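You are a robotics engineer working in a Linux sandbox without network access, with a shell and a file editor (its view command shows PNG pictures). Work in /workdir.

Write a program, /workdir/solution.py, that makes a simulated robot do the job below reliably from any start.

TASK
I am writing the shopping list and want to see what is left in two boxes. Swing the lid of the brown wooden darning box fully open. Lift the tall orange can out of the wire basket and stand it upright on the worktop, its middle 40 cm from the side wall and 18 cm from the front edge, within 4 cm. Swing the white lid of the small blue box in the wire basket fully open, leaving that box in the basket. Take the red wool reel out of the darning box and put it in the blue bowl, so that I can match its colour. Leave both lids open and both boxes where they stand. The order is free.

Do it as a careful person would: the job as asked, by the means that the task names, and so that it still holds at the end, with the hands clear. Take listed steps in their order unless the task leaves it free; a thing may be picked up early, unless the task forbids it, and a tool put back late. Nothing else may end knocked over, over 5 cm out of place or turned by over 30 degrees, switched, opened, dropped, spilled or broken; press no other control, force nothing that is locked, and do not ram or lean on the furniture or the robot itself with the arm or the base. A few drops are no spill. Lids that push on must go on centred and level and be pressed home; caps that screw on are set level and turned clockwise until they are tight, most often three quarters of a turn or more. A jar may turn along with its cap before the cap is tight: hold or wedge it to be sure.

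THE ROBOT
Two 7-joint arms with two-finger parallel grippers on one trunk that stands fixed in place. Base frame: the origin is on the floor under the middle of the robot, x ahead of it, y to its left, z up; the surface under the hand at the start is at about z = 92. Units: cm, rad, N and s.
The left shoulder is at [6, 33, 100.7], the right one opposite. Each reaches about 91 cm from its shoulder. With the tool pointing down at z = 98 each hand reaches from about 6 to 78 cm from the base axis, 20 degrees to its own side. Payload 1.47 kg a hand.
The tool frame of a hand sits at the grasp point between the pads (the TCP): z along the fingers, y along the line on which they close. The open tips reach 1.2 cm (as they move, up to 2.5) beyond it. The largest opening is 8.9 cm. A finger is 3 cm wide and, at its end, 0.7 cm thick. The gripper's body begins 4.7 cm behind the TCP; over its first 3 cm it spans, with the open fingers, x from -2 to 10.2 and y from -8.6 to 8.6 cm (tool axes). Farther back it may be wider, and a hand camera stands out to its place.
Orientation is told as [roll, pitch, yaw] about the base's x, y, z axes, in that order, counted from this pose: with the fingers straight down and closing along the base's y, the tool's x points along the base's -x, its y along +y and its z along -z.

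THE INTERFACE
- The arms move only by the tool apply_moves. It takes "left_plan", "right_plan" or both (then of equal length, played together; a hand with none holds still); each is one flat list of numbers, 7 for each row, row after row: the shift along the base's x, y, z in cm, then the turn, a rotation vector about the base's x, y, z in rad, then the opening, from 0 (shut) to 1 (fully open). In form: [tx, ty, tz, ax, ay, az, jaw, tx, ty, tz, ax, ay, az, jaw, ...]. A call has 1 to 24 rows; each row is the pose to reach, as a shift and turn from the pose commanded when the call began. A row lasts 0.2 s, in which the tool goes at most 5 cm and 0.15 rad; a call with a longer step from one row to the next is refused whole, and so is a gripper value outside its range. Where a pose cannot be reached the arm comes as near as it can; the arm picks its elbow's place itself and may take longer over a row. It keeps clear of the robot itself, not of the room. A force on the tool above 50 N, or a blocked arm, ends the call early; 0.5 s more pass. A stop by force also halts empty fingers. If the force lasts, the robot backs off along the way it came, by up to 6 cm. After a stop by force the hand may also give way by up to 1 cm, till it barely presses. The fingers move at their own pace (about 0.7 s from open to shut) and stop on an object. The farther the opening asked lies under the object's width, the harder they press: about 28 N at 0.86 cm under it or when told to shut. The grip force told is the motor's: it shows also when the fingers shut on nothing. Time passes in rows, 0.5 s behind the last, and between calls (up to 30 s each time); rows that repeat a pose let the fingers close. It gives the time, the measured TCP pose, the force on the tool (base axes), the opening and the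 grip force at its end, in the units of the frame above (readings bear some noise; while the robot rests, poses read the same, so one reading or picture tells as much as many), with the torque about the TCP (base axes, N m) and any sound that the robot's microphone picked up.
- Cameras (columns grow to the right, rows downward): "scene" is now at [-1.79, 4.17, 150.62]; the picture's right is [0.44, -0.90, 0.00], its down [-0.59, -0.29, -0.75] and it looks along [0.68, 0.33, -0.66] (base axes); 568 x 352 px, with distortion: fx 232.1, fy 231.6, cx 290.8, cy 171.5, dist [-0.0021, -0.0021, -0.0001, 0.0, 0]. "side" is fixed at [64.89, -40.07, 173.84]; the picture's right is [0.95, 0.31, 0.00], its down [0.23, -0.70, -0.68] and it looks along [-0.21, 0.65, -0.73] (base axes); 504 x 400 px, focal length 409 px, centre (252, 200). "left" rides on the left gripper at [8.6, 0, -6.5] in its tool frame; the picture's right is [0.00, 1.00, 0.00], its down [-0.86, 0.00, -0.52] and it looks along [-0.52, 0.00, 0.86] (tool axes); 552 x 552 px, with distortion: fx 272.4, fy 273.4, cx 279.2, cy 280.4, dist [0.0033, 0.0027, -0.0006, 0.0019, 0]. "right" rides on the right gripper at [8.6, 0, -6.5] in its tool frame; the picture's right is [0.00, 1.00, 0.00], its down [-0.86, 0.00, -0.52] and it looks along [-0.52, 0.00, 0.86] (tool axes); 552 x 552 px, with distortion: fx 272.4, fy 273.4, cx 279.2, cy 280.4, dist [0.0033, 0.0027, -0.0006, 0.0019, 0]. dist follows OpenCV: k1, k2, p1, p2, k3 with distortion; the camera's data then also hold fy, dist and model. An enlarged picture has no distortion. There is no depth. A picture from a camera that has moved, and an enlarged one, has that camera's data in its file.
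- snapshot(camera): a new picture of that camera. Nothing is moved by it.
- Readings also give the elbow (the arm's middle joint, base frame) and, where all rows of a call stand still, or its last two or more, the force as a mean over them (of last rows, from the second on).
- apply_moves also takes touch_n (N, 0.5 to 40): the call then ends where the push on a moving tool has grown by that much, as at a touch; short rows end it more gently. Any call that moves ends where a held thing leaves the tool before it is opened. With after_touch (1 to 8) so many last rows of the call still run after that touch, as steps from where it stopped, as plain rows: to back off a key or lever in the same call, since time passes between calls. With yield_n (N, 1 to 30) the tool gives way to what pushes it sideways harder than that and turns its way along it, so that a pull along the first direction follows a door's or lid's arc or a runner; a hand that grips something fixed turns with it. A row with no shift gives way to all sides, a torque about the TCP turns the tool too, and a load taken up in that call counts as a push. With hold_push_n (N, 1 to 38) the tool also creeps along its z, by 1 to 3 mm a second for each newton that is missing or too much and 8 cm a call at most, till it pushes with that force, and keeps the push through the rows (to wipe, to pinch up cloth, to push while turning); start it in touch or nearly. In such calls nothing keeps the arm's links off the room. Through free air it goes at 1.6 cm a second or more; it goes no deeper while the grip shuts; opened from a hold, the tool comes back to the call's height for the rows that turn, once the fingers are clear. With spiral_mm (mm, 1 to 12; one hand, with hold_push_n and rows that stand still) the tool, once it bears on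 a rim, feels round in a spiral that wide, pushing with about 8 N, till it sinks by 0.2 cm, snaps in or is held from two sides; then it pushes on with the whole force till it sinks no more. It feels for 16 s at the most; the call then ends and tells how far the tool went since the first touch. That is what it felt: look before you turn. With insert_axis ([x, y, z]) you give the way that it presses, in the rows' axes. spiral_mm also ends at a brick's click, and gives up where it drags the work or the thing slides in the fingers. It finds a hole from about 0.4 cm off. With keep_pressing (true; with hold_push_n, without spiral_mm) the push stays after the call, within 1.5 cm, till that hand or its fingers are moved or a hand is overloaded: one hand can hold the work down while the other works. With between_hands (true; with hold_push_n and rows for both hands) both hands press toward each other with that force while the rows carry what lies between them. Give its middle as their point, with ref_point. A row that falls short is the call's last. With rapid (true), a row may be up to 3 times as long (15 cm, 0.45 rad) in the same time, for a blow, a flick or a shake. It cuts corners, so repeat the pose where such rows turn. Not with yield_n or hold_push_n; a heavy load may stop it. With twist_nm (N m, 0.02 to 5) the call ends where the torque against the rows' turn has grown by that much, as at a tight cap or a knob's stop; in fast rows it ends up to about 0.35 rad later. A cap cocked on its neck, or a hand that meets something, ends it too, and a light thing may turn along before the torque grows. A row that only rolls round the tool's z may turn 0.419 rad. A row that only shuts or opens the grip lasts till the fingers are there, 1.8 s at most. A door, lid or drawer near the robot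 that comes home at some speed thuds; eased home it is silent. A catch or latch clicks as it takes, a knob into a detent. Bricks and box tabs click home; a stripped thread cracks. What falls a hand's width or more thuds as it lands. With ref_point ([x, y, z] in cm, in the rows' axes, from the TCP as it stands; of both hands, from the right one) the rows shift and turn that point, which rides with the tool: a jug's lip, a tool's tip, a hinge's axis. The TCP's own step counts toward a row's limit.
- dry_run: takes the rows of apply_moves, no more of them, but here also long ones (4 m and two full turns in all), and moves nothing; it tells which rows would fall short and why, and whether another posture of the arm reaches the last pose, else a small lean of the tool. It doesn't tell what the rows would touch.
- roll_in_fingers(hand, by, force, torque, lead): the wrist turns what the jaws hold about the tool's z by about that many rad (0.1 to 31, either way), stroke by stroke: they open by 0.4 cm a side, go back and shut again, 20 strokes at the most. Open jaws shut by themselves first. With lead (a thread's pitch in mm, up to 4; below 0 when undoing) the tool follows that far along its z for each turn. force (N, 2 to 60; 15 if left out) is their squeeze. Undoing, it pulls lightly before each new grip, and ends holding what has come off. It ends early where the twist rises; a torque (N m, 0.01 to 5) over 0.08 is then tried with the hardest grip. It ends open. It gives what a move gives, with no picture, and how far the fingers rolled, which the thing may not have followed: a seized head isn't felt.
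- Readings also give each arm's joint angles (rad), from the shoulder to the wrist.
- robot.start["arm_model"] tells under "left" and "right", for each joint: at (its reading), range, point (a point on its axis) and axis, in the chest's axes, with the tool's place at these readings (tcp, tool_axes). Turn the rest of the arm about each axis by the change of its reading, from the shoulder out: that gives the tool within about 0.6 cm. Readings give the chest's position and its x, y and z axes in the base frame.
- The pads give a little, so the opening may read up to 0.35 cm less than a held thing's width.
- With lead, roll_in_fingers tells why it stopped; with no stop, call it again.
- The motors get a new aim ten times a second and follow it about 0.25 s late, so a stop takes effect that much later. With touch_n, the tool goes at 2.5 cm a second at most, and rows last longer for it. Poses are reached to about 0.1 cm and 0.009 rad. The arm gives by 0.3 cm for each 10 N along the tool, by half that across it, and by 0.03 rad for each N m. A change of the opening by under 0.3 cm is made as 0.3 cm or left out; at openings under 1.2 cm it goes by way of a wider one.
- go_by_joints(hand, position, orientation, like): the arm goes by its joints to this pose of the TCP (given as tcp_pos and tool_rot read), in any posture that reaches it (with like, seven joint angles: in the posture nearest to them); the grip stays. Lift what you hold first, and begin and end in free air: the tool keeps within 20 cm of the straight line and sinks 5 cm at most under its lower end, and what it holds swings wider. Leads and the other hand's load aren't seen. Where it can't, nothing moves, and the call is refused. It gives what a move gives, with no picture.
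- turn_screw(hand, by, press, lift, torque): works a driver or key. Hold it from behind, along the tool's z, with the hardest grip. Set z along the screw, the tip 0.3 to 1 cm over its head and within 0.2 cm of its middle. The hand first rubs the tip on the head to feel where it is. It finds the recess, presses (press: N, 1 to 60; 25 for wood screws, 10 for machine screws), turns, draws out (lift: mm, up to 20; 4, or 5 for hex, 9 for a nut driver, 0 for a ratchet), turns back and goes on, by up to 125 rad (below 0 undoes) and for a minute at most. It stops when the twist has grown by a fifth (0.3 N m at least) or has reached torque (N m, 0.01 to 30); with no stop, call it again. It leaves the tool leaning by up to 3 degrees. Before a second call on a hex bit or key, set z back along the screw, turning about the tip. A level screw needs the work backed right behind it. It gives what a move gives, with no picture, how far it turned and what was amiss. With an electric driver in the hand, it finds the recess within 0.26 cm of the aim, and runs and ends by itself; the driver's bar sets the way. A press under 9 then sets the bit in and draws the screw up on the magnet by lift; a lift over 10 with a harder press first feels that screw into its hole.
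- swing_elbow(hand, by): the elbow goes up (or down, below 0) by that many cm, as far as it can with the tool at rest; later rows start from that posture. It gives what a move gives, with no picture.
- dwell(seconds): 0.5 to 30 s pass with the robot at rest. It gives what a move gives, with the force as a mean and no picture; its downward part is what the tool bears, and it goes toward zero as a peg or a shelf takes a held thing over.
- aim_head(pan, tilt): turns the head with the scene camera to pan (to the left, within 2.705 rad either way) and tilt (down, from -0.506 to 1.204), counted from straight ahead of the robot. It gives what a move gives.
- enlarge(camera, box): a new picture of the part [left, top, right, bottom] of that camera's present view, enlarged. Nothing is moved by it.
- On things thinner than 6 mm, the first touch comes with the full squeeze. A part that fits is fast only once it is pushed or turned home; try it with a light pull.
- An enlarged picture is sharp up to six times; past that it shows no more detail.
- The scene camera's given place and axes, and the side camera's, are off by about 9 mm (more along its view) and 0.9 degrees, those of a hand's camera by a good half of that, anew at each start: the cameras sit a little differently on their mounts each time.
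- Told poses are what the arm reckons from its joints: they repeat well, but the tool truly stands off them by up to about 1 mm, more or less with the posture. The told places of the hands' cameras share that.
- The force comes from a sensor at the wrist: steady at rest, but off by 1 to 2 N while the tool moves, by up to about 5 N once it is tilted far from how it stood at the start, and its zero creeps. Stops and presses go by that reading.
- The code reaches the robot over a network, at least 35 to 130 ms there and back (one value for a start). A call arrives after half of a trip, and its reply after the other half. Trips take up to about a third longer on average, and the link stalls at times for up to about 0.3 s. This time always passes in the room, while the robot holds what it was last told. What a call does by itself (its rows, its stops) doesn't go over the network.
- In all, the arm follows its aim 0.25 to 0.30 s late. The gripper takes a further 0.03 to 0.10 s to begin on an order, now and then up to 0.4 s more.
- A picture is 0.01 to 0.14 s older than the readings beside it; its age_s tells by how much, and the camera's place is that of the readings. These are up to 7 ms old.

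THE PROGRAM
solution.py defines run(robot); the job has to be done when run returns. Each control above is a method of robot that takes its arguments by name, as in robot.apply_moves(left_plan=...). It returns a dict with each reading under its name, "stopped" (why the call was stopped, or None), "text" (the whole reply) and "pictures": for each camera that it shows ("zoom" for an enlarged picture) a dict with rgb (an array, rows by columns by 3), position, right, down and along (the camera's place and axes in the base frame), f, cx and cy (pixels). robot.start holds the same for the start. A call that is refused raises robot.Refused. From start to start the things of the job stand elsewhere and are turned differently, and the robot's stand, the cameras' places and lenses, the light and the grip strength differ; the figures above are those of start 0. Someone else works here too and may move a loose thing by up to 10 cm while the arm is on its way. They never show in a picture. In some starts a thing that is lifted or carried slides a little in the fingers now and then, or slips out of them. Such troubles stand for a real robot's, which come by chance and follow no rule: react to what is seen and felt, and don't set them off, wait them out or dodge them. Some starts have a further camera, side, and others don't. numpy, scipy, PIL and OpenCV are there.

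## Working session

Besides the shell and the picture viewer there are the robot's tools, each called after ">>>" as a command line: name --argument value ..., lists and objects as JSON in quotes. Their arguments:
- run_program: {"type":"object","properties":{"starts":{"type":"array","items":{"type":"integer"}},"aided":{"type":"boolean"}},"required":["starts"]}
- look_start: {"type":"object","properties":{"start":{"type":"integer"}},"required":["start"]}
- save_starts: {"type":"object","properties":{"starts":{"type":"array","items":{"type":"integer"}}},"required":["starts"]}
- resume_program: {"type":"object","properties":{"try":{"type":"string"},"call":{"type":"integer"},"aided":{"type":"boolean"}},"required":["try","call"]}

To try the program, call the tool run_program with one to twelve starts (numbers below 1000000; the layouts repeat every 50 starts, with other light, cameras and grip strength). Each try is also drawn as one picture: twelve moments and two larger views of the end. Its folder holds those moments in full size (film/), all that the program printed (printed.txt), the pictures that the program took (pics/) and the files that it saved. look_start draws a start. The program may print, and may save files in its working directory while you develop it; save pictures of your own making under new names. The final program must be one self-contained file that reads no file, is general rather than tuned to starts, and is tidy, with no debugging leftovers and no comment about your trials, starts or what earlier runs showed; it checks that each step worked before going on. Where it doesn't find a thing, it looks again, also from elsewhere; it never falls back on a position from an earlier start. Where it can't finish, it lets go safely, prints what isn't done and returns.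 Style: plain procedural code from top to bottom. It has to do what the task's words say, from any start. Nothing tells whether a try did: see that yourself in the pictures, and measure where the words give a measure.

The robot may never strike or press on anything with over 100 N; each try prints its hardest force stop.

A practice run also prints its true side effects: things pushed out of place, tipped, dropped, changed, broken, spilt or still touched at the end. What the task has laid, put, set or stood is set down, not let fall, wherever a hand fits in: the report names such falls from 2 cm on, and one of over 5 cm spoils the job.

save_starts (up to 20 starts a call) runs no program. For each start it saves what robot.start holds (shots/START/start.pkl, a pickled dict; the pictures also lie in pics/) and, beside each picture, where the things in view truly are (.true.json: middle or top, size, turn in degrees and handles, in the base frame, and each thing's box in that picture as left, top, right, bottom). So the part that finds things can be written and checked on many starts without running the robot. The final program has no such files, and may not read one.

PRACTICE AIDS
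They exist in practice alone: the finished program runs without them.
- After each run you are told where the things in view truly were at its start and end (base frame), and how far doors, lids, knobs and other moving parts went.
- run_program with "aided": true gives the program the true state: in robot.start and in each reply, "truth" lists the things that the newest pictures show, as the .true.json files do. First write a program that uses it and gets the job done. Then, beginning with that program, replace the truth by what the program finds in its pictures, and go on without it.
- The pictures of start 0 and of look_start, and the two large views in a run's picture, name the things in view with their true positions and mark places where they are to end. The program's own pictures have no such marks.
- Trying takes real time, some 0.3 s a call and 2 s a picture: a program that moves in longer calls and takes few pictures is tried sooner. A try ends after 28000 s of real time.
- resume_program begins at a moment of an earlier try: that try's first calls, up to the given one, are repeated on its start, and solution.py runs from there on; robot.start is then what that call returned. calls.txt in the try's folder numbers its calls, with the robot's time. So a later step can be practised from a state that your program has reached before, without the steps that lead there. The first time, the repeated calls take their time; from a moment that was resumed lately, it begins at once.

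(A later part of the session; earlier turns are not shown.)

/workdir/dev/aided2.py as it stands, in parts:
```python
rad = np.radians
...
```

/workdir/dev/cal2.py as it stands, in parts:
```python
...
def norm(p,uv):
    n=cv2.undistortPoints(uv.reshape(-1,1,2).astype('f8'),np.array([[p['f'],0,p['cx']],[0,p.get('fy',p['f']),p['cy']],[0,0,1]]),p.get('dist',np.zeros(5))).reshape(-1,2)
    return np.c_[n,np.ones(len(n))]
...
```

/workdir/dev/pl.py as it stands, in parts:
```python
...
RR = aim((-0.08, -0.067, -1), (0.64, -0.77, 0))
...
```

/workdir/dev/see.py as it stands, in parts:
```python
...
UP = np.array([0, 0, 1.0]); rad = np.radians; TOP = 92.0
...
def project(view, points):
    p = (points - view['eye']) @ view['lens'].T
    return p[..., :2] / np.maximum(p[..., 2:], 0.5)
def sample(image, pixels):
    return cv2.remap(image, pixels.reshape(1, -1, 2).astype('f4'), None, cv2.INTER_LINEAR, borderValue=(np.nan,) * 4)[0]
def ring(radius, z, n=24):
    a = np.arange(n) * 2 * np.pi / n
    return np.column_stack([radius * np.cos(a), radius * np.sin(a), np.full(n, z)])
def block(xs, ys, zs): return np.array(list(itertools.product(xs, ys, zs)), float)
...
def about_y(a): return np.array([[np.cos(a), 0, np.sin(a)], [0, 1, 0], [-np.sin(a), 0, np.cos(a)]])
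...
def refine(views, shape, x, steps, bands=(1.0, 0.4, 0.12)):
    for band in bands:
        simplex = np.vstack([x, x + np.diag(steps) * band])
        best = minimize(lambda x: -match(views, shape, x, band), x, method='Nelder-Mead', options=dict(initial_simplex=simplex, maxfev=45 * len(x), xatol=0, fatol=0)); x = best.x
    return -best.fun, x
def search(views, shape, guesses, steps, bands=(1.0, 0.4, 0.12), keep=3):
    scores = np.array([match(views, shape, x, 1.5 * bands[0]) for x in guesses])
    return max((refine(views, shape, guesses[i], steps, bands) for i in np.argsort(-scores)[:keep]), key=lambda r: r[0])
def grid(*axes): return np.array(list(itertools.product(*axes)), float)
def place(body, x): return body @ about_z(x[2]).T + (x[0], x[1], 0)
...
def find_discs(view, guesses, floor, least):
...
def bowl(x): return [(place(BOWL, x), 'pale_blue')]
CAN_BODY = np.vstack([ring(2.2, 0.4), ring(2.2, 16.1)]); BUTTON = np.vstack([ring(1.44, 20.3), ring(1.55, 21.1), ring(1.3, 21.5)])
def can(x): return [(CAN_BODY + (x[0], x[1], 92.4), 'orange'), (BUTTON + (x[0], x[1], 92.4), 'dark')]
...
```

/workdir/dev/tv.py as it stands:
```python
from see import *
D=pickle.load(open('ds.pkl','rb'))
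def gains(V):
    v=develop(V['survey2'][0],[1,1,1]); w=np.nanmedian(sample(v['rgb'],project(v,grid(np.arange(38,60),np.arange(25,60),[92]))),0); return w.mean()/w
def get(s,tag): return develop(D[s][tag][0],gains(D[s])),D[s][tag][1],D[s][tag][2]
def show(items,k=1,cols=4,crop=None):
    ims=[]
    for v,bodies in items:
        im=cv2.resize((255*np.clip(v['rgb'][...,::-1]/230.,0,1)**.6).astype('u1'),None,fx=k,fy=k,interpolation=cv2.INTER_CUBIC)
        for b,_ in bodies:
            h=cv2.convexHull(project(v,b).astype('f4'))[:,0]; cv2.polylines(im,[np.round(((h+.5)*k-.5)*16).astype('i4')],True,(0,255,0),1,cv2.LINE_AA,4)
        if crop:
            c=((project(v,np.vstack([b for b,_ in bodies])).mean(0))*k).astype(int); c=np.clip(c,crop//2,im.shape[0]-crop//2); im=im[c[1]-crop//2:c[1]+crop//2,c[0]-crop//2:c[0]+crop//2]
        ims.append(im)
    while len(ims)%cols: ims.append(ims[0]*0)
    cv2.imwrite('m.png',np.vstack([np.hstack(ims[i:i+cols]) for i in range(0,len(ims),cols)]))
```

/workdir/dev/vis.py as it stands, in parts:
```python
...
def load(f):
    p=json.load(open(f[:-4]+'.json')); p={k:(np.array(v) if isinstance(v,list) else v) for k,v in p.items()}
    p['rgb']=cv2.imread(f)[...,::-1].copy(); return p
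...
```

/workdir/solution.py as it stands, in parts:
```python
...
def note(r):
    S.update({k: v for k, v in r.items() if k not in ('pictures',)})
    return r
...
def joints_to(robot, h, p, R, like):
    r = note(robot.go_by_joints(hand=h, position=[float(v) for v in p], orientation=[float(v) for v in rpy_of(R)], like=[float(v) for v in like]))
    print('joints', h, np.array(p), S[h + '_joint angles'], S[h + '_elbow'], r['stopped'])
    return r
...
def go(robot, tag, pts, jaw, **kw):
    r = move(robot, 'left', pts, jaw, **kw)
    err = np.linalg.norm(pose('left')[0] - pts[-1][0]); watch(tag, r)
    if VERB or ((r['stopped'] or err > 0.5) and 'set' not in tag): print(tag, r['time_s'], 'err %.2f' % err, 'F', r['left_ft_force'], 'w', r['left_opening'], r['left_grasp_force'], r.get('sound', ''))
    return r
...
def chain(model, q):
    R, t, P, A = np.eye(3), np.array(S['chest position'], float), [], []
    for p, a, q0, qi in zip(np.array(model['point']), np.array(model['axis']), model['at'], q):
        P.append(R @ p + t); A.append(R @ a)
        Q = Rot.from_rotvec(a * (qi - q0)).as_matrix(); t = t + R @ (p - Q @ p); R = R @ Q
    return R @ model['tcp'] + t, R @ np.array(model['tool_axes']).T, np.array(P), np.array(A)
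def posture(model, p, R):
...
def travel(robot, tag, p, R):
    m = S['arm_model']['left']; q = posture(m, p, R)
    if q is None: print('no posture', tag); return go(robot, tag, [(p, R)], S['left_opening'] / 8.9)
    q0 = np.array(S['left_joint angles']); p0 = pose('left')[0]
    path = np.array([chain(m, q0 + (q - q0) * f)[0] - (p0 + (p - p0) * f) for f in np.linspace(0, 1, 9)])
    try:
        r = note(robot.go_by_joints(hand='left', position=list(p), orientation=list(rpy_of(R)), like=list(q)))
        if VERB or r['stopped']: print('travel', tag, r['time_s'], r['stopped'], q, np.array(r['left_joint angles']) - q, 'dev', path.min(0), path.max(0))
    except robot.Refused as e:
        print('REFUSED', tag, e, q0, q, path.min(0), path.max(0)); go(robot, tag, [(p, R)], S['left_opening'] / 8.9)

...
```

View /workdir/dev/m.png

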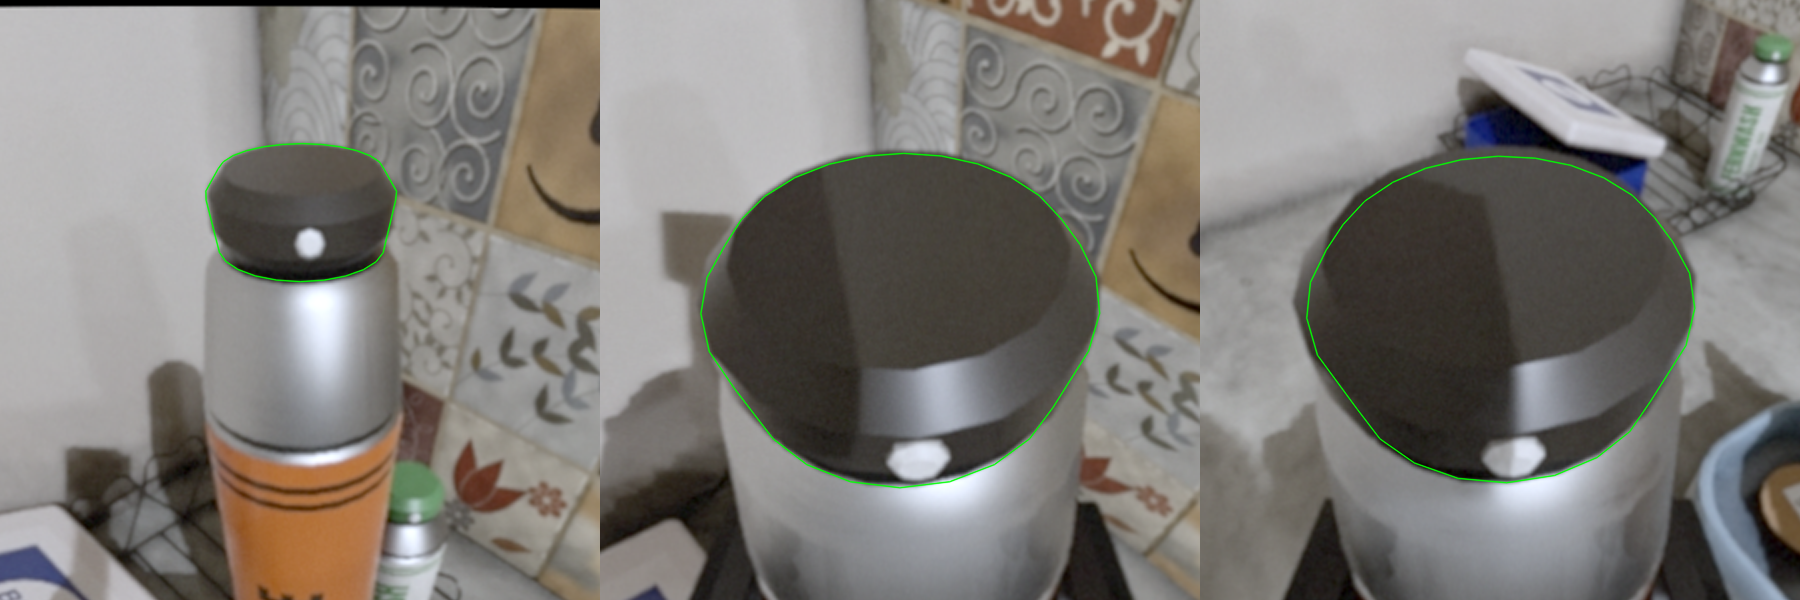

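```bash
cd /workdir/dev; sed -i 's/ring(1.44, 20.3), ring(1.55, 21.1), ring(1.3, 21.5)/ring(1.5, 20.35), ring(1.62, 21.1), ring(1.33, 21.52)/' see.py; cat > b5.py <<'E'
from tv import *
from pl import RR
R0=np.diag([-1.,1,-1])
def darning(x):
    lid = block((-15.8, 0), (-12, 12), (-0.2, 0.35)) @ about_y(x[3]).T + (7.5, 0, 99.2)
    return [(place(block((-7.5, 7.5), (-12, 12), (92, 99)), x), 'wood'), (place(lid, x), 'wood')]
for s in D:
    o=[]
    for t in('canheld','canover'):
        w,T,S=get(s,t); p=np.array(S['left_tcp_pos']); R=Rot.from_euler('xyz',S['left_tool_rot']).as_matrix()@R0
        def held(x):
            Q=R@about_y(rad(110)+x[1]); return [((BUTTON-x[0]*UP)@Q.T+p+R@(0,x[2],0.2),'dark')]
        sc,x=search([w],held,grid(np.arange(13,20,.3),rad(np.arange(-14,15,2)),[0]),[1,.15,.5],(.2,.1))
        if 'deodorant can' in T: c=T['deodorant can']; o+=[sc,x[0]-(p[2]-c['foot_top_z'][0]),np.degrees(x[1]),x[2]]
    print(s,'held',np.round(o,2),end=' '); o=[]
    for t in('top','obl','over','over2'):
        w,T,S=get(s,t); B=np.array(T['darning box']['centre'])[:2]
        sc,x=refine([w],darning,np.r_[B+.2,0,rad(104)],[1,1,.1,.1],(.4,.12)); cc=np.array([t['centre'][:2] for t in T['reels']]); a=cc[(cc@[1,1]).argmin()]
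        o+=[*(x[:2]-B-(refine([w],reel_top,a,[1,1],(.3,.1))[1]-a)),np.degrees(x[2]),np.degrees(x[3])]
    print(np.round(o,1),end=' ')
    w,T,S=get(s,'lifted'); p=np.array(S['left_tcp_pos']); R=Rot.from_euler('xyz',S['left_tool_rot']).as_matrix()@R0
    top=p+R[:,2]*2.18+0.4*R[:,0]+1.1*UP
    pts=np.vstack([ring(2.2,z,72) for z in np.arange(-1.25,-.3,.1)]); d=(w['eye']-top)[:2]; d/=np.linalg.norm(d); ray=w['eye']-top-pts; ray/=ray[:,2:]
    ok=(np.linalg.norm((pts-ray*pts[:,2:])[:,:2],axis=1)>2.59)&(pts[:,:2]@d>1.6)
    c=np.median(sample(w['rgb'],project(w,pts[ok]+top)),0)+.3; print('wool %.2f'%(np.log(c[0]/c[1])-.5*abs(np.log(c[1]/c[2]))),end=' ')
    w,T,S=get(s,'placed'); b=np.array(D[s]['bowl'][1]['wool bowl']['centre'])[:2]
    print(np.round(find_discs(w,b+grid(*[np.arange(-12,12,.6)]*2),92.5,.15)-[0,*b],2).tolist())
E
python b5.py
```

```text
10 held [ 0.92  0.08  0.31  0.02  0.43 -0.19 12.76 -0.03] [  0.1   0.1  -0.4 103.7   0.2  -0.2   0.4 102.9  -0.1   0.1  -1.3 107.1  -0.1   0.2  -1.4 106.3] wool 0.87 [[0.71, 0.53, 0.88], [0.33, -10.46, -11.69], [0.16, -7.09, 0.2]]
11 held [ 0.88 -0.04  0.86  0.09  0.89 -0.02  0.9   0.14] [  0.1  -0.1  -0.5 104.8  -0.   -0.4  -0.8 108.8   0.1  -0.   -0.4 106.4  -0.1   0.1  -0.5 108.6] wool 1.18 [[0.72, 0.67, 0.91], [0.31, -10.39, -11.68]]
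12 held [ 0.93 -0.06  0.04  0.06  0.78  0.03 -0.65  0.02] [  0.1   0.2  -0.4 104.9   0.2   0.    0.4 104.6  -0.    0.1  -1.1 107.3   0.    0.2  -1.2 106.9] wool 0.72 [[0.54, 0.32, 0.72], [0.3, -10.67, -12.02]]
13 held [  0.47   0.94 -12.89   0.01   0.19   0.22  -0.7    0.19] [  0.    0.   -0.6 104.6   0.2   0.   -0.3 104.6   0.1  -0.1  -0.3 105.7   0.1   0.   -0.3 106.5] wool 1.01 [[0.75, 0.24, 0.93], [0.36, -10.95, -11.63]]
14 held [ 0.89 -0.23 -0.91  0.    0.89 -0.14 -0.01  0.08] [  0.1   0.   -0.5 104.9   0.   -0.1  -0.9 106.4   0.    0.   -0.7 106.2   0.   -0.   -0.6 106.3] wool 0.86 [[0.76, 0.3, 0.62], [0.31, -10.44, -11.77], [0.15, -7.22, 0.27]]
3 held [ 0.9   0.04 -0.43  0.15  0.72  0.11  0.15  0.09] [  0.2  -0.    0.  104.2   0.3  -0.1   0.8 104.3   0.   -0.   -0.9 106.9  -0.    0.1  -0.9 108.1] wool 1.02 [[0.72, 0.56, 0.73], [0.32, -10.47, -11.92], [0.15, -7.05, 0.03]]
30 held [ 0.95 -0.05 -0.77  0.03  0.79  0.02  1.   -0.07] [  0.1   0.1  -0.3 103.8   0.2  -0.1   0.8 105.5  -0.    0.1  -1.1 106.5   0.1   0.2  -0.1 105.9] wool 0.83 [[0.57, 0.46, 0.8], [0.3, -10.51, -11.89], [0.16, -7.2, 0.01]]
4 held [ 0.96 -0.16 -0.73  0.08  0.89 -0.06  0.05  0.11] [  0.1   0.1  -0.4 104.6   0.3  -0.    0.5 104.5   0.    0.1  -0.6 107.8  -0.    0.1  -0.7 107.8] wool 0.61 [[0.61, 0.46, 0.92], [0.29, -10.6, -11.81]]
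46 held [ 0.93  0.04 -0.85  0.01  0.8   0.05 -0.42  0.03] [  0.1  -0.   -0.5 104.2   0.2   0.3   0.  104.1  -0.1  -0.   -1.  106.1  -0.1   0.1  -1.2 104.9] wool 0.85 [[0.78, 0.44, 0.88], [0.33, -10.59, -11.69], [0.16, -7.19, 0.29]]
5 held [ 0.83 -0.01  0.05  0.1   0.74 -0.05  0.43  0.09] [  0.   -0.1  -0.6 105.1  -0.   -0.2  -0.8 107.6  -0.   -0.1  -0.5 106.7  -0.    0.   -0.5 107.2] wool 0.88 [[0.74, 0.59, 0.88], [0.31, -10.49, -11.87]]
7 held [ 0.93  0.1   0.73  0.08  0.75 -0.14  1.    0.07] [ -0.1   0.    0.1 105.1   0.3  -0.2   1.1 104.6  -0.1   0.1  -1.2 106.3  -0.1   0.2  -1.2 109.4] wool 0.88 [[0.6, 0.36, 0.65], [0.31, -10.58, -12.03]]
9 held [ 0.91 -0.05 -0.01  0.15  0.71 -0.25  0.52  0.22] [  0.1   0.1  -0.4 104.3   0.2  -0.1   0.5 106.2  -0.1   0.1  -0.8 107.8  -0.    0.1  -1.  106.6] wool 0.83 [[0.71, 0.51, 0.77], [0.32, -10.41, -11.81], [0.15, -7.04, 0.11]]
```

```bash
cd /workdir/dev; cat > main.py <<'E'
"""Opens the darning box, puts its red reel in the blue bowl, stands the orange can on the
worktop and opens the small blue box. The can goes before the white lid, which would hit it.

The left arm does the work. It finds each thing by fitting the thing's outline to pictures
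of its hand camera. Lengths are in cm and angles in rad. A thing's place is
(x, y, yaw, lid angle) in the base frame, as far as it has these.
"""
import itertools

import cv2
import numpy as np
from scipy.optimize import least_squares, minimize
from scipy.spatial.transform import Rotation

rad = np.radians
UP = np.array([0.0, 0.0, 1.0])
NOW = {}  # the latest readings, the opening asked for and the camera's calibration


class Trouble(Exception):
    """A step cannot go on."""


# ---------------------------------------------------------------- geometry

def grid(*axes):
    return np.array(list(itertools.product(*axes)), float)


def ring(radius, z, count=24):
    angle = np.arange(count) * 2 * np.pi / count
    return np.column_stack([radius * np.cos(angle), radius * np.sin(angle), np.full(count, z)])


def rounded_square(half, z):
    circle = ring(1, 0, 32)
    return half * circle / (np.abs(circle) ** 2.85).sum(1, keepdims=True) ** (1 / 2.85) + z * UP


def about_z(angle):
    c, s = np.cos(angle), np.sin(angle)
    return np.array([[c, -s, 0], [s, c, 0], [0, 0, 1]])


def about_y(angle):
    c, s = np.cos(angle), np.sin(angle)
    return np.array([[c, 0, s], [0, 1, 0], [-s, 0, c]])


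def heading(yaw):
    return about_z(yaw)[:, 0]


def at(place, z):
    return np.array([place[0], place[1], z])


def apart(one, other):
    return np.linalg.norm(np.asarray(one)[..., :2] - np.asarray(other)[..., :2], axis=-1)


def to_base(points, place):
    return np.asarray(points) @ about_z(place[2]).T + at(place, 0)


def to_thing(points, place):
    return (np.asarray(points) - at(place, 0)) @ about_z(place[2])


def aim(fingers, camera_side):
    """The tool's axes with its z along the first direction and its x toward the second."""
    z = np.asarray(fingers) / np.linalg.norm(fingers)
    y = np.cross(z, camera_side)
    y /= np.linalg.norm(y)
    return np.column_stack([np.cross(y, z), y, z])


def pitched(yaw, pitch):
    """The tool pointing along yaw, that far below the level, with the camera on top."""
    return about_z(yaw) @ about_y(pitch) @ aim((1, 0, 0), UP)


# ---------------------------------------------------------------- the hand and the things

FINGERS_DOWN = np.diag([-1.0, 1.0, -1.0])
SHOULDER = np.array([6.0, 33.0, 100.7])
WIDE = 8.9
LOOK_DOWN = pitched(0, rad(59))
LOOKOUTS = [(44, 42, 130), (44, 16, 130), (38, 50, 127), (54, 30, 126), (40, -4, 128)]

# Edges of the open fingers that the hand camera sees against the room (tool frame).
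FINGER_EDGES = np.array([
    [(1.538, -5.138, -0.126), (1.550, -5.132, 0.674)], [(1.590, 5.168, 0.611), (1.577, 5.161, -0.190)],
    [(1.505, -5.052, 1.074), (1.506, -4.732, 1.071)], [(1.537, 4.748, 1.009), (1.538, 5.068, 1.007)],
    [(0.966, -4.405, 1.083), (-0.842, -4.428, 1.105)], [(-0.818, 4.458, 1.044), (0.986, 4.438, 1.019)],
    [(-1.366, -4.377, 0.504), (-1.409, -4.392, -2.197)], [(-1.367, 4.433, -2.247), (-1.336, 4.418, 0.446)],
    [(0.681, -5.876, -2.161), (0.703, -5.856, -0.561)], [(1.045, 5.668, -0.702), (1.036, 5.686, -2.293)]])
CAMERA_PLACE = np.array([8.63, 0, -6.43])
CAMERA_AXES = np.array([(0, 1, 0), (-0.856, 0, -0.517), (-0.517, 0, 0.856)])

# The hand opened for a reel, in tool axes from the middle between the fingertips.
REEL_OPENING = 5.5
FINGERTIPS = np.array([(x, side * (REEL_OPENING / 2 + out), -back)
                       for side in (-1, 1) for x in (-1.5, -0.7, 0, 0.7, 1.5)
                       for out, back in ((0, 0), (0.7, 0), (1.35, 1))])
KNUCKLES = np.array([(x * half, side * (REEL_OPENING / 2 + out), -back)
                     for side in (-1, 1) for x in (-1, 1)
                     for out, back, half in ((1.35, 1, 1.5), (1.35, 4.2, 1.5), (2.2, 5, 1.5), (2.5, 5.3, 1.2),
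                                             (2.8, 5.55, 1), (3.1, 5.8, 1), (3.4, 6.1, 1), (3.7, 6.4, 1),
                                             (4.8, 7.4, 1))])
HAND_BODY = np.vstack([KNUCKLES, grid((-3, 3), (-7.5, 7.5), (-9,)), grid((10.5,), (-2.5, 2.5), (-8,))])

WORKTOP = 92.0
FROM_FRONT, FROM_WALL = 18.0, 40.0

# A box has its origin on the floor below its middle and its hinge on the +x side.
BOXES = {
    'darning box': dict(body=grid((-7.5, 7.5), (-12, 12), (92, 99)), hinge=np.array([7.5, 0, 99.2]),
                        lid=grid((-15.8, 0), (-12, 12), (-0.2, 0.35)), length=15.8, full=rad(105),
                        colour='wood', lid_colour='wood', label=None, finger_y=3.0, overrun=rad(3)),
    'blue box': dict(body=grid((-4.6, 4.6), (-6.5, 6.5), (92.6, 97.3)), hinge=np.array([4.7, 0, 97.4]),
                     lid=grid((-9.4, 0.1), (-6.55, 6.55), (0, 1.2)), length=9.4, full=rad(110),
                     colour='deep blue', lid_colour='light', label=grid((-6.85, -2.5), (-3.68, 3.68), (1.3,)),
                     finger_y=0.0, overrun=rad(6))}
DARNING_INSIDE, DARNING_WALL, DARNING_FLOOR, DARNING_RIM = np.array([7.0, 11.5]), 0.5, 92.5, 99.0
REEL_RADIUS, REEL_HEIGHT, WOOL_RADIUS, REEL_BITE = 2.39, 1.6, 2.2, 1.1
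BOWL = np.vstack([rounded_square(5.5, 96), rounded_square(4.95, 92.3)])
BOWL_RADIUS, BOWL_FLOOR, BOWL_RIM = 6.2, 92.5, 96.0
BASKET_REACH = np.array([17.6, 12.5])  # how far the basket can extend from the box that is in it
BASKET_FLOOR, BASKET_RIM = 92.4, 96.6
CAN_RADIUS, CAN_GRIP, CAN_PITCH = 2.25, 13.8, rad(20)
CAN_BODY = np.vstack([ring(2.2, 0.4), ring(2.2, 16.1)])
CAN_BUTTON = np.vstack([ring(1.5, 20.35), ring(1.62, 21.1), ring(1.33, 21.52)])


def tip_reach(opening):
    """How far the fingertips stand beyond the TCP."""
    return np.sqrt(5.5 ** 2 - (opening / 2 - 0.89) ** 2) - 3.0


# ---------------------------------------------------------------- moving

def pose(hand='left'):
    turn = Rotation.from_euler('xyz', NOW[hand + '_tool_rot']).as_matrix() @ FINGERS_DOWN
    return np.array(NOW[hand + '_tcp_pos'], float), turn


def turn_between(one, other):
    return Rotation.from_matrix(other @ one.T).as_rotvec()


def move(robot, poses, step=3.0, hand='left', **options):
    """Goes straight through the poses, step cm a row, and tells whether it got to the last."""
    rows, (here, turn) = [], pose(hand)
    for there, new_turn in poses:
        shift, spin = there - here, turn_between(turn, new_turn)
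        count = int(np.ceil(max(np.linalg.norm(shift) / step, np.linalg.norm(spin) / 0.13, 1)))
        rows += [(here + shift * part, Rotation.from_rotvec(spin * part).as_matrix() @ turn)
                 for part in np.arange(1, count + 1) / count]
        here, turn = there, new_turn
    jaw = NOW['asked'] / WIDE if hand == 'left' else 1.0
    for first in range(0, len(rows), 24):
        start, start_turn = pose(hand)
        plan = [float(value) for place, axes in rows[first:first + 24]
                for value in (*(place - start), *turn_between(start_turn, axes), jaw)]
        NOW.update(robot.apply_moves(**{hand + '_plan': plan}, **options))
        if NOW['stopped'] or np.linalg.norm(pose(hand)[0] - rows[first:first + 24][-1][0]) > 1.0:
            return False
    return True


def go(robot, poses, step=3.0):
    if not move(robot, poses, step):
        raise Trouble(NOW['stopped'] or 'the arm cannot reach the place')


def shift(robot, by, step=3.0, **options):
    here, turn = pose()
    return move(robot, [(here + by, turn)], step, **options)


def grip(robot, opening):
    if opening != NOW['asked']:
        NOW['asked'] = opening
        NOW.update(robot.apply_moves(left_plan=[0, 0, 0, 0, 0, 0, opening / WIDE] * 3))


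def holding():
    return NOW['left_opening'] > max(NOW['asked'] + 0.5, 1.5)


def arm_chain(angles):
    """The tool's pose at these joint angles, and each joint's point and axis."""
    model = NOW['arm_model']['left']
    turn, origin, points, axes = np.eye(3), np.array(NOW['chest position'], float), [], []
    for point, axis, change in zip(np.array(model['point']), np.array(model['axis']), angles - model['at']):
        points.append(turn @ point + origin)
        axes.append(turn @ axis)
        joint = Rotation.from_rotvec(axis * change).as_matrix()
        origin, turn = origin + turn @ (point - joint @ point), turn @ joint
    return turn @ model['tcp'] + origin, turn @ np.array(model['tool_axes']).T, np.array(points), np.array(axes)


def posture(place, turn):
    """Joint angles for a pose with the elbow straight up, clear of the wall; None if out of reach."""
    wrist = place - 25 * turn[:, 2] - SHOULDER
    angles = np.array([-np.arctan2(wrist[1], wrist[0]), -0.2, 0, 1.9, 0, 1.0, 0])
    low, high = np.array(NOW['arm_model']['left']['range']).T
    for _ in range(80):
        tcp, tool, points, axes = arm_chain(angles)
        error = np.r_[(place - tcp) / 30, turn_between(tool, turn)]
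        if np.linalg.norm(error) < 2e-3:
            return angles
        jacobian = np.vstack([np.cross(axes, tcp - points).T / 30, axes.T])
        jacobian[:, 2] = 0
        change = jacobian.T @ np.linalg.solve(jacobian @ jacobian.T + 2e-3 * np.eye(6), error)
        angles = np.clip(angles + change * min(1, 0.3 / np.abs(change).max()), low + 0.03, high - 0.03)
    return None


def travel(robot, place, turn):
    """Goes through free air to a pose, or as near as the arm comes."""
    place, (here, old_turn) = np.array(place, float), pose()
    far = np.linalg.norm(place - here) > 9 or np.linalg.norm(turn_between(old_turn, turn)) > 0.3
    angles = posture(place, turn) if far else None
    if angles is not None:
        told = Rotation.from_matrix(turn @ FINGERS_DOWN).as_euler('xyz')
        try:
            NOW.update(robot.go_by_joints(hand='left', position=place.tolist(), orientation=told.tolist(),
                                          like=angles.tolist()))
        except robot.Refused:
            angles = None
    if angles is None:
        move(robot, [(place, turn)])
    if NOW['stopped']:
        raise Trouble(NOW['stopped'])


def rise(robot, height=123.0):
    """Lifts the hand straight up, above all that stands on the worktop."""
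    if pose()[0][2] < height - 1:
        shift(robot, (height - pose()[0][2]) * UP)


def set_down(robot, depth, opening):
    """Lowers the held thing by at most depth, till it stands, and opens the fingers."""
    shift(robot, -depth * UP, step=0.3, touch_n=2.8)
    grip(robot, opening)


def withdraw(robot):
    """Sets down whatever is held and draws the hand back and up."""
    if holding():
        set_down(robot, pose()[0][2] - WORKTOP, NOW['left_opening'] + 1.2)
    if pose()[0][2] < 118:
        shift(robot, -8 * pose()[1][:, 2], step=2)
    rise(robot)


# ---------------------------------------------------------------- pictures

def snapshot(robot):
    return robot.snapshot(camera='left')['pictures']['left']


def straighten(picture):
    """The picture without distortion, and its camera matrix."""
    f, cx, cy = picture['f'], picture['cx'], picture['cy']
    lens = np.array([[f, 0, cx], [0, picture.get('fy', f), cy], [0, 0, 1]])
    pinhole = np.array([[f, 0, cx], [0, f, cy], [0, 0, 1]])
    maps = cv2.initUndistortRectifyMap(lens, np.array(picture.get('dist', np.zeros(5)), float), None, pinhole,
                                       picture['rgb'].shape[1::-1], cv2.CV_32FC1)
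    return cv2.remap(picture['rgb'].astype('f4'), *maps, cv2.INTER_LINEAR, borderMode=cv2.BORDER_REPLICATE), pinhole


def mounted(place, axes, pinhole, offset):
    """A camera that sits off its told pose by offset (a shift and a turn in its own axes)."""
    return {'eye': place + offset[:3] @ axes, 'f': pinhole[0, 0],
            'lens': pinhole @ Rotation.from_rotvec(offset[3:]).as_matrix().T @ axes}


def project(view, points):
    seen = (points - view['eye']) @ view['lens'].T
    return seen[..., :2] / np.maximum(seen[..., 2:], 0.5)


def sample(image, pixels):
    """The image's values at the pixels; nan outside it."""
    values = cv2.remap(image, pixels.reshape(1, -1, 2).astype('f4'), None, cv2.INTER_LINEAR,
                       borderValue=(np.nan,) * 4)
    return values.reshape(pixels.shape[:-1] + image.shape[2:])


def calibrate(pictures):
    """Finds how the camera sits on the hand from the open fingers, dark in all these pictures."""
    images, pinholes = zip(*map(straighten, pictures))
    grey = cv2.GaussianBlur(np.max([image.mean(2) for image in images], 0), (0, 0), 0.7)
    points = np.linspace(FINGER_EDGES[:, 0], FINGER_EDGES[:, 1], 8, axis=1)

    def pixels(offset):
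        return project(mounted(CAMERA_PLACE, CAMERA_AXES, pinholes[0], offset), points)

    along = np.diff(pixels(np.zeros(6))[:, [0, -1]], axis=1)
    out = along[..., ::-1] * (1, -1) / np.linalg.norm(along, axis=2, keepdims=True)

    def edge(where, half):
        return np.nan_to_num(sample(grey, where + half * out) - sample(grey, where - half * out))

    across = np.arange(-1.4, 1.41, 0.14)
    offset = max(grid(across, across, np.arange(-2.4, 2.41, 0.3), [0], [0], [0]),
                 key=lambda guess: np.tanh(edge(pixels(guess), 3.5) / 40).sum())
    usual = np.array([0.4, 0.4, 0.7, 0.005, 0.005, 0.005])
    for reach in (5, 3, 2):
        expected, ways = pixels(offset), np.arange(-reach, reach + 0.01, 0.25)[:, None, None]
        edges = np.clip([edge(expected + way * out, 1.0) for way in ways], 0, None)
        weight = edges * np.exp(-0.5 * (ways - ways[edges.argmax(0), 0, 0]) ** 2) + 1e-9
        seen = expected + ((weight * ways).sum(0) / weight.sum(0))[..., None] * out
        trust = np.clip(edges.max(0) / 20, 0, 1) / 0.6
        offset = least_squares(lambda e: np.r_[(((pixels(e) - seen) * out).sum(2) * trust).ravel(), e / usual],
                               offset, loss='cauchy', f_scale=2, x_scale=usual).x
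    return offset


def ramp(values, low, high):
    return np.clip((values - low) / (high - low), 0, 1)


def develop(picture):
    """A view: the calibrated camera, and for each colour a layer that is high where it shows."""
    rgb, pinhole = straighten(picture)
    rgb *= NOW['gains']
    axes = np.array([picture['right'], picture['down'], picture['along']])
    r, g, b = cv2.split(np.log(cv2.GaussianBlur(rgb, (0, 0), 0.7) + 8))
    return {**mounted(np.array(picture['position']), axes, pinhole, NOW['offset']), 'rgb': rgb,
            'light': (r + g + b) / 3, 'dark': -(r + g + b) / 3, 'card': r - b / 2,
            'wood': ramp(r - b, 0.08, 0.36), 'orange': ramp(r - b, 0.45, 1.0) * ramp(r - g, 0.2, 0.4),
            'deep blue': ramp(b - g, 0.2, 0.7), 'pale blue': ramp(b - r, 0.04, 0.3) * ramp(b - g, 0.7, 0.45)}


def look(robot):
    return develop(snapshot(robot))


def look_closer(robot, view, points):
    """An enlarged view of the part of the present view that holds the points."""
    pixels, size = project(view, points), len(view['rgb']) - 1
    half = min(np.ptp(pixels, axis=0).max(), size) / 2
    middle = np.clip((pixels.min(0) + pixels.max(0)) / 2, half, size - half)
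    box = [int(value) for value in (*(middle - half), *(middle + half))]
    return develop(robot.enlarge(camera='left', box=box)['pictures']['zoom'])


# ---------------------------------------------------------------- fitting outlines

def match(view, bodies, band):
    """How well convex bodies, listed from front to back, stand out in their colours.

    It is the mean contrast, from -1 to 1, over band cm on either side of their outlines."""
    contrasts, in_front = [], []
    for points, colour in bodies:
        hull = cv2.convexHull(project(view, points).astype('f4'))[:, 0]
        sides = np.roll(hull, -1, 0) - hull
        lengths = np.hypot(*sides.T) + 1e-6
        normals = sides[:, ::-1] * (1, -1) / lengths[:, None]
        ends = np.cumsum(lengths)
        way = (np.arange(96) + 0.5) / 96 * ends[-1]
        i = np.searchsorted(ends, way)
        edge = hull[i] + sides[i] * (1 + (way - ends[i]) / lengths[i])[:, None]
        out = normals[i] * max(1.5, band * view['f'] / np.linalg.norm(points[0] - view['eye']))
        a = sample(view[colour], edge + out * np.array([-1, -0.4, 0.4, 1])[:, None, None])
        seen = np.ones(len(edge), bool)
        for other_normals, limits in in_front:
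            seen &= (edge @ other_normals.T > limits).any(1)
        contrasts.append(np.tanh(a[0] + a[1] - a[2] - a[3])[seen])
        in_front.append((normals, (hull * normals).sum(1)))
    contrasts = np.concatenate(contrasts)
    return np.nansum(contrasts) / len(contrasts)


def refine(view, shape, guess, steps, bands):
    """The best score of shape(x) near the guess, and that x."""
    for band in bands:
        options = dict(initial_simplex=np.vstack([guess, guess + np.diag(steps) * band]),
                       maxfev=45 * len(guess), xatol=0, fatol=0)
        best = minimize(lambda x: -match(view, shape(x), band), guess, method='Nelder-Mead', options=options)
        guess = best.x
    return -best.fun, guess


def search(view, shape, guesses, steps, bands=(1.0, 0.4, 0.12)):
    """Refines the three best of the guesses and gives the best outcome."""
    scores = np.array([match(view, shape(x), 1.5 * bands[0]) for x in guesses])
    return max((refine(view, shape, guesses[i], steps, bands) for i in np.argsort(-scores)[:3]),
               key=lambda outcome: outcome[0])


def spots(near, spacing, reach=12.0):
    """Places to try: round a place that is known, else all over the worktop."""
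    if near is None:
        return grid(np.arange(24, 94, spacing), np.arange(-24, 78, spacing))
    way = spacing * np.arange(-(reach // spacing), reach // spacing + 1)
    return grid(near[0] + way, near[1] + way)


# ---------------------------------------------------------------- finding things

def box_bodies(box, place):
    def on_lid(points):
        return to_base(points @ about_y(place[3]).T + box['hinge'], place)

    bodies = [(on_lid(box['lid']), box['lid_colour']), (to_base(box['body'], place), box['colour'])]
    if box['label'] is not None and place[3] < rad(70):
        bodies.insert(0, (on_lid(box['label']), box['colour']))
    return bodies


def find_box(view, box, near):
    def shape(place):
        return box_bodies(box, place)

    yaw = 0.0 if near is None else near[2]
    guesses = []
    for angle in (0, rad(25), box['full']):
        spot = max(spots(near, 2.0), key=lambda spot: match(view, shape([*spot, yaw, angle]), 1.5))
        guesses += [(*other, yaw + turn, lid) for other in spots(spot, 1.0, 1.0)
                    for turn in rad([-24, -12, 0, 12, 24]) for lid in np.arange(0, box['full'] + 0.1, rad(12))]
    score, place = search(view, shape, np.array(guesses), [1, 1, 0.1, 0.15])
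    return score, place, 0.36


def find_bowl(view, near):
    guesses = np.insert(spots(near, 2.0), 2, 0, axis=1)
    score, place = search(view, lambda place: [(to_base(BOWL, place), 'pale blue')], guesses, [1, 1, 0.3])
    return score, place, 0.25


def in_basket(scene, spot, margin=0.0):
    return bool((np.abs(to_thing(at(spot, 0), scene['blue box'])[:2]) < BASKET_REACH + margin).all())


def ground(scene, spot):
    return BASKET_FLOOR if 'blue box' in scene and in_basket(scene, spot) else WORKTOP


def find_can(view, scene, near):
    """The can, standing upright. From afar its orange body will do; close by, the button counts too."""
    floor = WORKTOP if near is None else ground(scene, near)

    def shape(spot):
        return [(CAN_BUTTON + at(spot, floor), 'dark'), (CAN_BODY + at(spot, floor), 'orange')]

    score, spot = search(view, lambda spot: shape(spot)[1:], spots(near, 1.5), [1, 1], (1.0, 0.4))
    if near is None:
        return score, spot, 0.25
    score, spot = search(view, shape, spots(spot, 0.5, 1.5), [1, 1], (0.4, 0.12))
    return score, spot, 0.38


def find_goal(view):
    """The can's place, measured from the worktop's front edge and from its dark joint with the side wall."""
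    best = (0.0, None)
    for yaw in rad(np.arange(-14, 15, 2)):
        def light(xs, ys):
            points = to_base(grid(xs, ys, [WORKTOP]), (*view['eye'][:2], yaw))
            return sample(view['light'], project(view, points)).reshape(len(xs), len(ys))

        xs = np.arange(-42, -8, 0.25)
        strip = light(xs, np.arange(-11, 11, 0.5))
        step = np.nan_to_num(np.tanh((strip[4:] - strip[:-4]) / 0.3)).mean(1)
        strong = np.flatnonzero(step >= min(0.7 * step.max(), step.max()))
        strong = strong[strong > strong[-1] - 6]
        front = xs[2:-2][strong].mean()
        ys = np.arange(0, 45, 0.25)
        strip = light(np.arange(front + 3, front + 27, 0.5), ys)
        valley = np.median(np.nan_to_num(np.minimum(strip[:, :-12], strip[:, 12:]) - strip[:, 6:-6]), 0)
        score = max(step.max(), 0) * max(valley.max(), 0)
        if score > best[0]:
            spot = (front + FROM_FRONT, ys[6:-6][valley.argmax()] - FROM_WALL, 0)
            best = (score, to_base(spot, (*view['eye'][:2], yaw))[:2])
    return *best, 0.12


def find(view, scene, name, near=None):
    """How surely the view shows the thing (from 1 on it does), and its place."""
    if name in BOXES:
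        score, place, needed = find_box(view, BOXES[name], near)
    elif name == 'bowl':
        score, place, needed = find_bowl(view, near)
    elif name == 'can':
        score, place, needed = find_can(view, scene, near)
    else:
        score, place, needed = find_goal(view)
    return score / needed, place


def seek(robot, scene, name):
    """Looks for a thing from one lookout after the other."""
    rise(robot)
    for lookout in LOOKOUTS:
        travel(robot, lookout, LOOK_DOWN)
        sure, place = find(look(robot), scene, name)
        if sure >= 1:
            scene[name] = place
            return
    raise Trouble(f'the {name} is not to be seen')


def where(robot, scene, name):
    if name not in scene:
        seek(robot, scene, name)
    return scene[name]


def can_yaw(scene, spot):
    """The way the hand points at the can: between its neighbours, or across the arm where it is close."""
    return scene['blue box'][2] + rad(45) if in_basket(scene, spot) else rad(58)


def viewpoint(scene, name):
    place = scene[name]
    if name == 'darning box':
        return to_base((-3, 0, 121), place), pitched(place[2], rad(59))
    if name == 'blue box':
        return to_base((-6.3, -2, 114.5), place), pitched(place[2], rad(50))
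    if name == 'bowl':
        return at(place, 112) + (-4, 3, 0), pitched(rad(45), rad(65))
    yaw = can_yaw(scene, place)
    return at(place, 114) - 14.5 * heading(yaw), pitched(yaw, rad(30))


def inspect(robot, scene, name):
    """Measures a thing afresh from close by, following it if it has been moved; gives the view."""
    for _ in range(4):
        expected = where(robot, scene, name)
        place, turn = viewpoint(scene, name)
        if apart(place, pose()[0]) > 16:
            rise(robot)
            travel(robot, at(place, max(place[2], 122)) - 3 * heading(0), turn)
        travel(robot, place, turn)
        grip(robot, WIDE)
        view = look(robot)
        sure, scene[name] = find(view, scene, name, expected)
        if sure < 1:
            del scene[name]
        elif apart(scene[name], expected) < 2.5:
            return view
    raise Trouble(f'the {name} cannot be measured')


def survey(robot):
    """Puts the right arm aside, calibrates the left hand's camera and finds the things roughly."""
    NOW.update(robot.start, asked=None)
    grip(robot, WIDE)
    move(robot, [(np.array([32.0, -25.0, 128.0]), FINGERS_DOWN)], step=4, hand='right')
    pictures = [snapshot(robot)]
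    for lookout in LOOKOUTS[:2]:
        travel(robot, lookout, LOOK_DOWN)
        pictures.append(snapshot(robot))
    NOW['offset'] = calibrate(pictures)
    worktop_colour = np.median(pictures[1]['rgb'][170:400, 150:400].reshape(-1, 3), 0)
    NOW['gains'] = (worktop_colour.mean() / worktop_colour).astype('f4')
    left, middle = develop(pictures[1]), develop(pictures[2])
    scene = {}
    for name, view in (('darning box', middle), ('bowl', middle), ('blue box', left), ('can', left), ('goal', left)):
        sure, place = find(view, scene, name)
        if sure >= 1:
            scene[name] = place
    return scene


# ---------------------------------------------------------------- the lids

FORK = 4.2  # the opening with which the fingers straddle a lid's edge


def fork_pose(box, place, pitch, angle, reach, above):
    """The pose with the lower fingertip at reach from the hinge and above the lid's underside."""
    turn = about_z(place[2]) @ aim((np.cos(pitch), 0, -np.sin(pitch)), (0, -1, 0))
    tip = to_base(about_y(angle) @ (-reach, box['finger_y'], above) + box['hinge'], place)
    return tip - turn[:, 2] * tip_reach(FORK) - turn[:, 1] * FORK / 2, turn


def swing_lid(robot, box, place):
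    """Puts a fingertip under the lid's edge and leads it round the hinge to its stop."""
    length, first, last = box['length'], max(place[3], 0), box['full'] + box['overrun']
    for pitch in rad([50, 43, 36, 30]):
        farthest, turn = fork_pose(box, place, pitch, last, length - 1.6, -0.2)
        if posture(farthest + (1.5, 0, 1.5), turn) is not None:
            break

    def inset(angle):
        return np.interp(angle, rad([10, 25]), [0.65, 1.6])

    before, turn = fork_pose(box, place, pitch, first, length + 1.3, -1.5)
    travel(robot, before + 7.5 * UP - heading(place[2]), turn)
    grip(robot, FORK)
    go(robot, [(before, turn)], step=2.5)
    go(robot, [fork_pose(box, place, pitch, first, length - inset(first), -1.5)], step=1.0)
    move(robot, [fork_pose(box, place, pitch, angle, length - inset(angle),
                           -0.2 - max(0, np.tan(pitch - angle)) * inset(angle))
                 for angle in np.linspace(min(first + rad(3), last), last, 22)], step=1.5)
    here, turn = pose()
    go(robot, [(here - 3 * turn[:, 2], turn), (here - 9 * turn[:, 2] + UP, turn)], step=2.0)


def open_lid(robot, scene, name):
    box = BOXES[name]
    for swings in range(4):
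        inspect(robot, scene, name)
        if scene[name][3] > box['full'] - rad(4):
            return
        if swings < 3:
            swing_lid(robot, box, scene[name])
    raise Trouble('the lid does not stay fully open')


def open_darning_box(robot, scene):
    open_lid(robot, scene, 'darning box')


def open_blue_box(robot, scene):
    where(robot, scene, 'blue box')
    if 'can' in scene and in_basket(scene, scene['can']):
        raise Trouble('the can is in the way of the lid')
    open_lid(robot, scene, 'blue box')


# ---------------------------------------------------------------- the reel
# A reel is told by the middle of its top face.

def find_reels(view, guesses, floor, needed):
    def shape(spot):
        return [(ring(REEL_RADIUS, floor + REEL_HEIGHT, 16) + at(spot, 0), 'card')]

    scores, reels = np.array([match(view, shape(spot), 0.4) for spot in guesses]), []
    while scores.max() > 0.7 * needed:
        score, spot = refine(view, shape, guesses[scores.argmax()], [1, 1], (0.3, 0.12))
        scores[scores.argmax()] = -1
        if score > needed and all(apart(spot, reel) > 4 for reel in reels):
            reels.append(at(spot, floor + REEL_HEIGHT))
            scores[apart(guesses, spot) < 4] = -1
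    return np.array(reels).reshape(-1, 3)


def in_darning_box(scene, points):
    return (np.abs(to_thing(points, scene['darning box'])[..., :2]) < DARNING_INSIDE).all(-1)


def reels_in_box(view, scene):
    x, y = DARNING_INSIDE - 2.2
    guesses = to_base(grid(np.arange(-x, x + 0.1, 0.6), np.arange(-y, y + 0.1, 0.6), [0]), scene['darning box'])
    return find_reels(view, guesses[:, :2], DARNING_FLOOR, 0.2)


def redness(view, reel, neighbours):
    """How red the wool is that shows under the reel's top face; -1 where too little of it does."""
    wool = np.vstack([ring(WOOL_RADIUS, z, 72) for z in np.arange(-1.25, -0.3, 0.1)])
    toward = (view['eye'] - reel)[:2] / apart(view['eye'], reel)
    wool = wool[wool[:, :2] @ toward > 0.6 * WOOL_RADIUS] + reel
    rays = view['eye'] - wool
    over_tops = wool + rays * (reel[2] - wool[:, 2:]) / rays[:, 2:]
    wool = wool[apart(over_tops[:, None], np.vstack([reel, *neighbours])).min(1) > REEL_RADIUS + 0.2]
    colours = sample(cv2.GaussianBlur(view['rgb'], (0, 0), 1), project(view, wool)) if len(wool) else wool
    colours = colours[np.isfinite(colours).all(1)]
    if len(colours) < 20:
        return -1.0
    r, g, b = np.log(np.median(colours, 0) + 0.3)
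    return r - g - abs(g - b) / 2


def choose_reel(robot, scene, not_red):
    """The reddest reel in the darning box. Wool shows only at a slant, so it looks from both ends."""
    view = inspect(robot, scene, 'darning box')
    place = scene['darning box']
    reels = reels_in_box(look_closer(robot, view, to_base(BOXES['darning box']['body'], place)), scene)
    reds = np.full(len(reels), -1.0)
    for side in (1, -1):
        travel(robot, to_base((-3, 0, 107), place), about_z(place[2]) @ aim((0.1, -0.1 * side, -1), (0.3, side, 0)))
        view = look_closer(robot, look(robot), to_base(grid((-7, 7), (0, -11.5 * side), (93.3,)), place))
        seen = reels_in_box(view, scene)
        reels = np.array([min([*seen[apart(seen, reel) < 0.8], reel], key=lambda _: 0) for reel in reels])
        for i, reel in enumerate(reels):
            if side * to_thing(reel, place)[1] < 0.5:
                reds[i] = max(reds[i], redness(view, reel, reels))
    for i in np.argsort(-reds):
        if all(apart(reels[i], other) > 2 for other in not_red):
            return reels[i]
    raise Trouble('no red reel is to be seen in the darning box')


def grasp_clearances(scene, reel, neighbours):
    """Ways to take a reel from above (turn, fingertips' middle), and the room that each leaves."""
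    place, box = scene['darning box'], BOXES['darning box']
    ways = grid(rad(np.arange(-100, 101, 5)), rad([0, -3, 3, -6, 6]), (0, -0.4, 0.4))
    turns = (Rotation.from_euler('ZX', ways[:, :2] + (place[2], np.pi))).as_matrix()
    tips = reel - REEL_BITE * UP + turns[:, :, 0] * ways[:, 2:]

    def hand(points):
        return np.einsum('wij,pj->wpi', turns, points) + tips[:, None]

    knuckles = to_thing(hand(KNUCKLES), place)
    outside = (np.abs(knuckles[..., :2]) - DARNING_INSIDE).max(-1)
    from_wall = -outside if in_darning_box(scene, reel) else outside - DARNING_WALL
    room = np.maximum(from_wall, knuckles[..., 2] - DARNING_RIM).min(1)
    body = (to_thing(hand(HAND_BODY), place) - box['hinge']) @ about_y(place[3])
    room = np.minimum(room, np.maximum(-body[..., 2] - 0.8, np.abs(body[..., 1]) - 12.6).min(1))
    fingers = hand(FINGERTIPS)
    round_things = [(other, REEL_RADIUS) for other in neighbours] + [(at(scene['bowl'], BOWL_RIM), BOWL_RADIUS)]
    for top, radius in round_things:
        gaps = np.where(fingers[..., 2] > top[2] + 0.1, np.inf, apart(fingers, top) - radius)
        room = np.minimum(room, gaps.min(1))
    return turns, tips, np.minimum(room, 0.8) - 0.1 * np.abs(ways[:, 1]) - 0.02 * np.abs(ways[:, 2])


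def plan_grasp(scene, reel, neighbours):
    """The roomiest grasp that the arm can reach: its room, TCP and turn."""
    turns, tips, rooms = grasp_clearances(scene, reel, neighbours)
    for i in np.argsort(-rooms)[:40]:
        tcp = tips[i] - turns[i][:, 2] * tip_reach(REEL_OPENING)
        if posture(tcp, turns[i]) is not None:
            return rooms[i], tcp, turns[i]
    raise Trouble('the reel is out of reach')


def roomier_spot(scene, reel, neighbours):
    """Where the reel, slid a little along the floor, would leave the fingers most room."""
    best = (-np.inf, reel)
    for spot in np.insert(spots(reel, 0.2, 2.6), 2, reel[2], axis=1):
        free = all(apart(spot, other) > 2 * REEL_RADIUS - 0.03 for other in neighbours)
        if free and in_darning_box(scene, spot + ring(REEL_RADIUS, 0)).all():
            room = grasp_clearances(scene, spot, neighbours)[2].max() - 0.01 * apart(spot, reel)
            best = max(best, (room, spot), key=lambda choice: choice[0])
    return best[1]


def slide_reel(robot, reel, spot, turn):
    """Presses the shut fingertips on the reel and draws it along the floor."""
    way, upright = spot - reel, aim(-UP, turn[:, 0])
    start = reel + 0.5 * way / np.linalg.norm(way) + (tip_reach(0) + 0.3) * UP
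    go(robot, [(start + 7 * UP, upright)])
    grip(robot, 0)
    go(robot, [(start, upright)], step=2)
    NOW.update(robot.apply_moves(left_plan=[0.0] * 49, hold_push_n=4))
    x, y = way[:2] * (1 + 0.4 / np.linalg.norm(way))
    plan = [float(value) for part in [*np.linspace(0.1, 1, 10), 1, 1] for value in (x * part, y * part, 0, 0, 0, 0, 0)]
    NOW.update(robot.apply_moves(left_plan=plan, hold_push_n=4))
    shift(robot, 7 * UP)


def measure_reel(robot, scene, reel):
    """Looks at a reel from close above; gives it and its neighbours, or None if it is not there."""
    place = scene['darning box']
    yaw = place[2] + np.copysign(rad(50), to_thing(reel, place)[1])
    travel(robot, at(reel, 106) - 4.7 * heading(yaw), pitched(yaw, rad(65)))
    grip(robot, WIDE)
    view = look(robot)
    if in_darning_box(scene, reel):
        def shape(x):
            return box_bodies(BOXES['darning box'], [*x, *place[2:]])

        score, middle = refine(view, shape, place[:2], [1, 1], (0.4, 0.12))
        if score < 0.2:
            return None
        scene['darning box'] = np.r_[middle, place[2:]]
        reels = reels_in_box(view, scene)
    else:
        reels = find_reels(view, spots(reel, 0.6, 4), reel[2] - REEL_HEIGHT, 0.2)
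    if not len(reels) or apart(reels, reel).min() > 2.4:
        return None
    i = apart(reels, reel).argmin()
    return reels[i], np.delete(reels, i, 0)


def take_reel(robot, scene, reel):
    """Grips the reel, sliding it to a roomier spot first if need be; gives it in the tool frame."""
    for slides in range(4):
        seen = measure_reel(robot, scene, reel)
        if seen is None:
            return None
        reel, neighbours = seen
        room, tcp, turn = plan_grasp(scene, reel, neighbours)
        if room > 0.1 or slides == 3 or not in_darning_box(scene, reel):
            break
        spot = roomier_spot(scene, reel, neighbours)
        if apart(spot, reel) < 0.1:
            break
        slide_reel(robot, reel, spot, plan_grasp(scene, spot, neighbours)[2])
        reel = (reel + spot) / 2
    if room < -0.3:
        raise Trouble('there is no room for the fingers round the reel')
    go(robot, [(tcp - 7 * turn[:, 2], turn)])
    grip(robot, REEL_OPENING)
    go(robot, [(tcp - 2 * turn[:, 2], turn)], step=2)
    move(robot, [(tcp, turn)], step=0.4, touch_n=4)
    if pose()[0][2] < tcp[2] + 0.6:
        grip(robot, 2 * REEL_RADIUS - 1.2)
    if holding():
        return (reel - pose()[0]) @ turn
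    grip(robot, REEL_OPENING)
    shift(robot, -8 * turn[:, 2], step=2)
    return None


def carry_reel(robot, held, top, turn, step=3.0):
    """Brings the held reel's top to a place and tells whether it is still in the fingers."""
    arrived = move(robot, [(top - turn @ held, turn)], step)
    if holding() and not arrived:
        raise Trouble(NOW['stopped'] or 'the arm cannot reach the place')
    return holding()


def put_reel_down(robot, held, top, turn):
    if carry_reel(robot, held, top + 1.3 * UP, turn, step=2):
        set_down(robot, 1.8, REEL_OPENING + 0.3)


def reel_to_bowl(robot, scene, held, not_red):
    """Lifts the gripped reel and sets it in the bowl; one that turns out not to be red goes back."""
    here, turn = pose()
    reel, place = here + turn @ held, scene['darning box']
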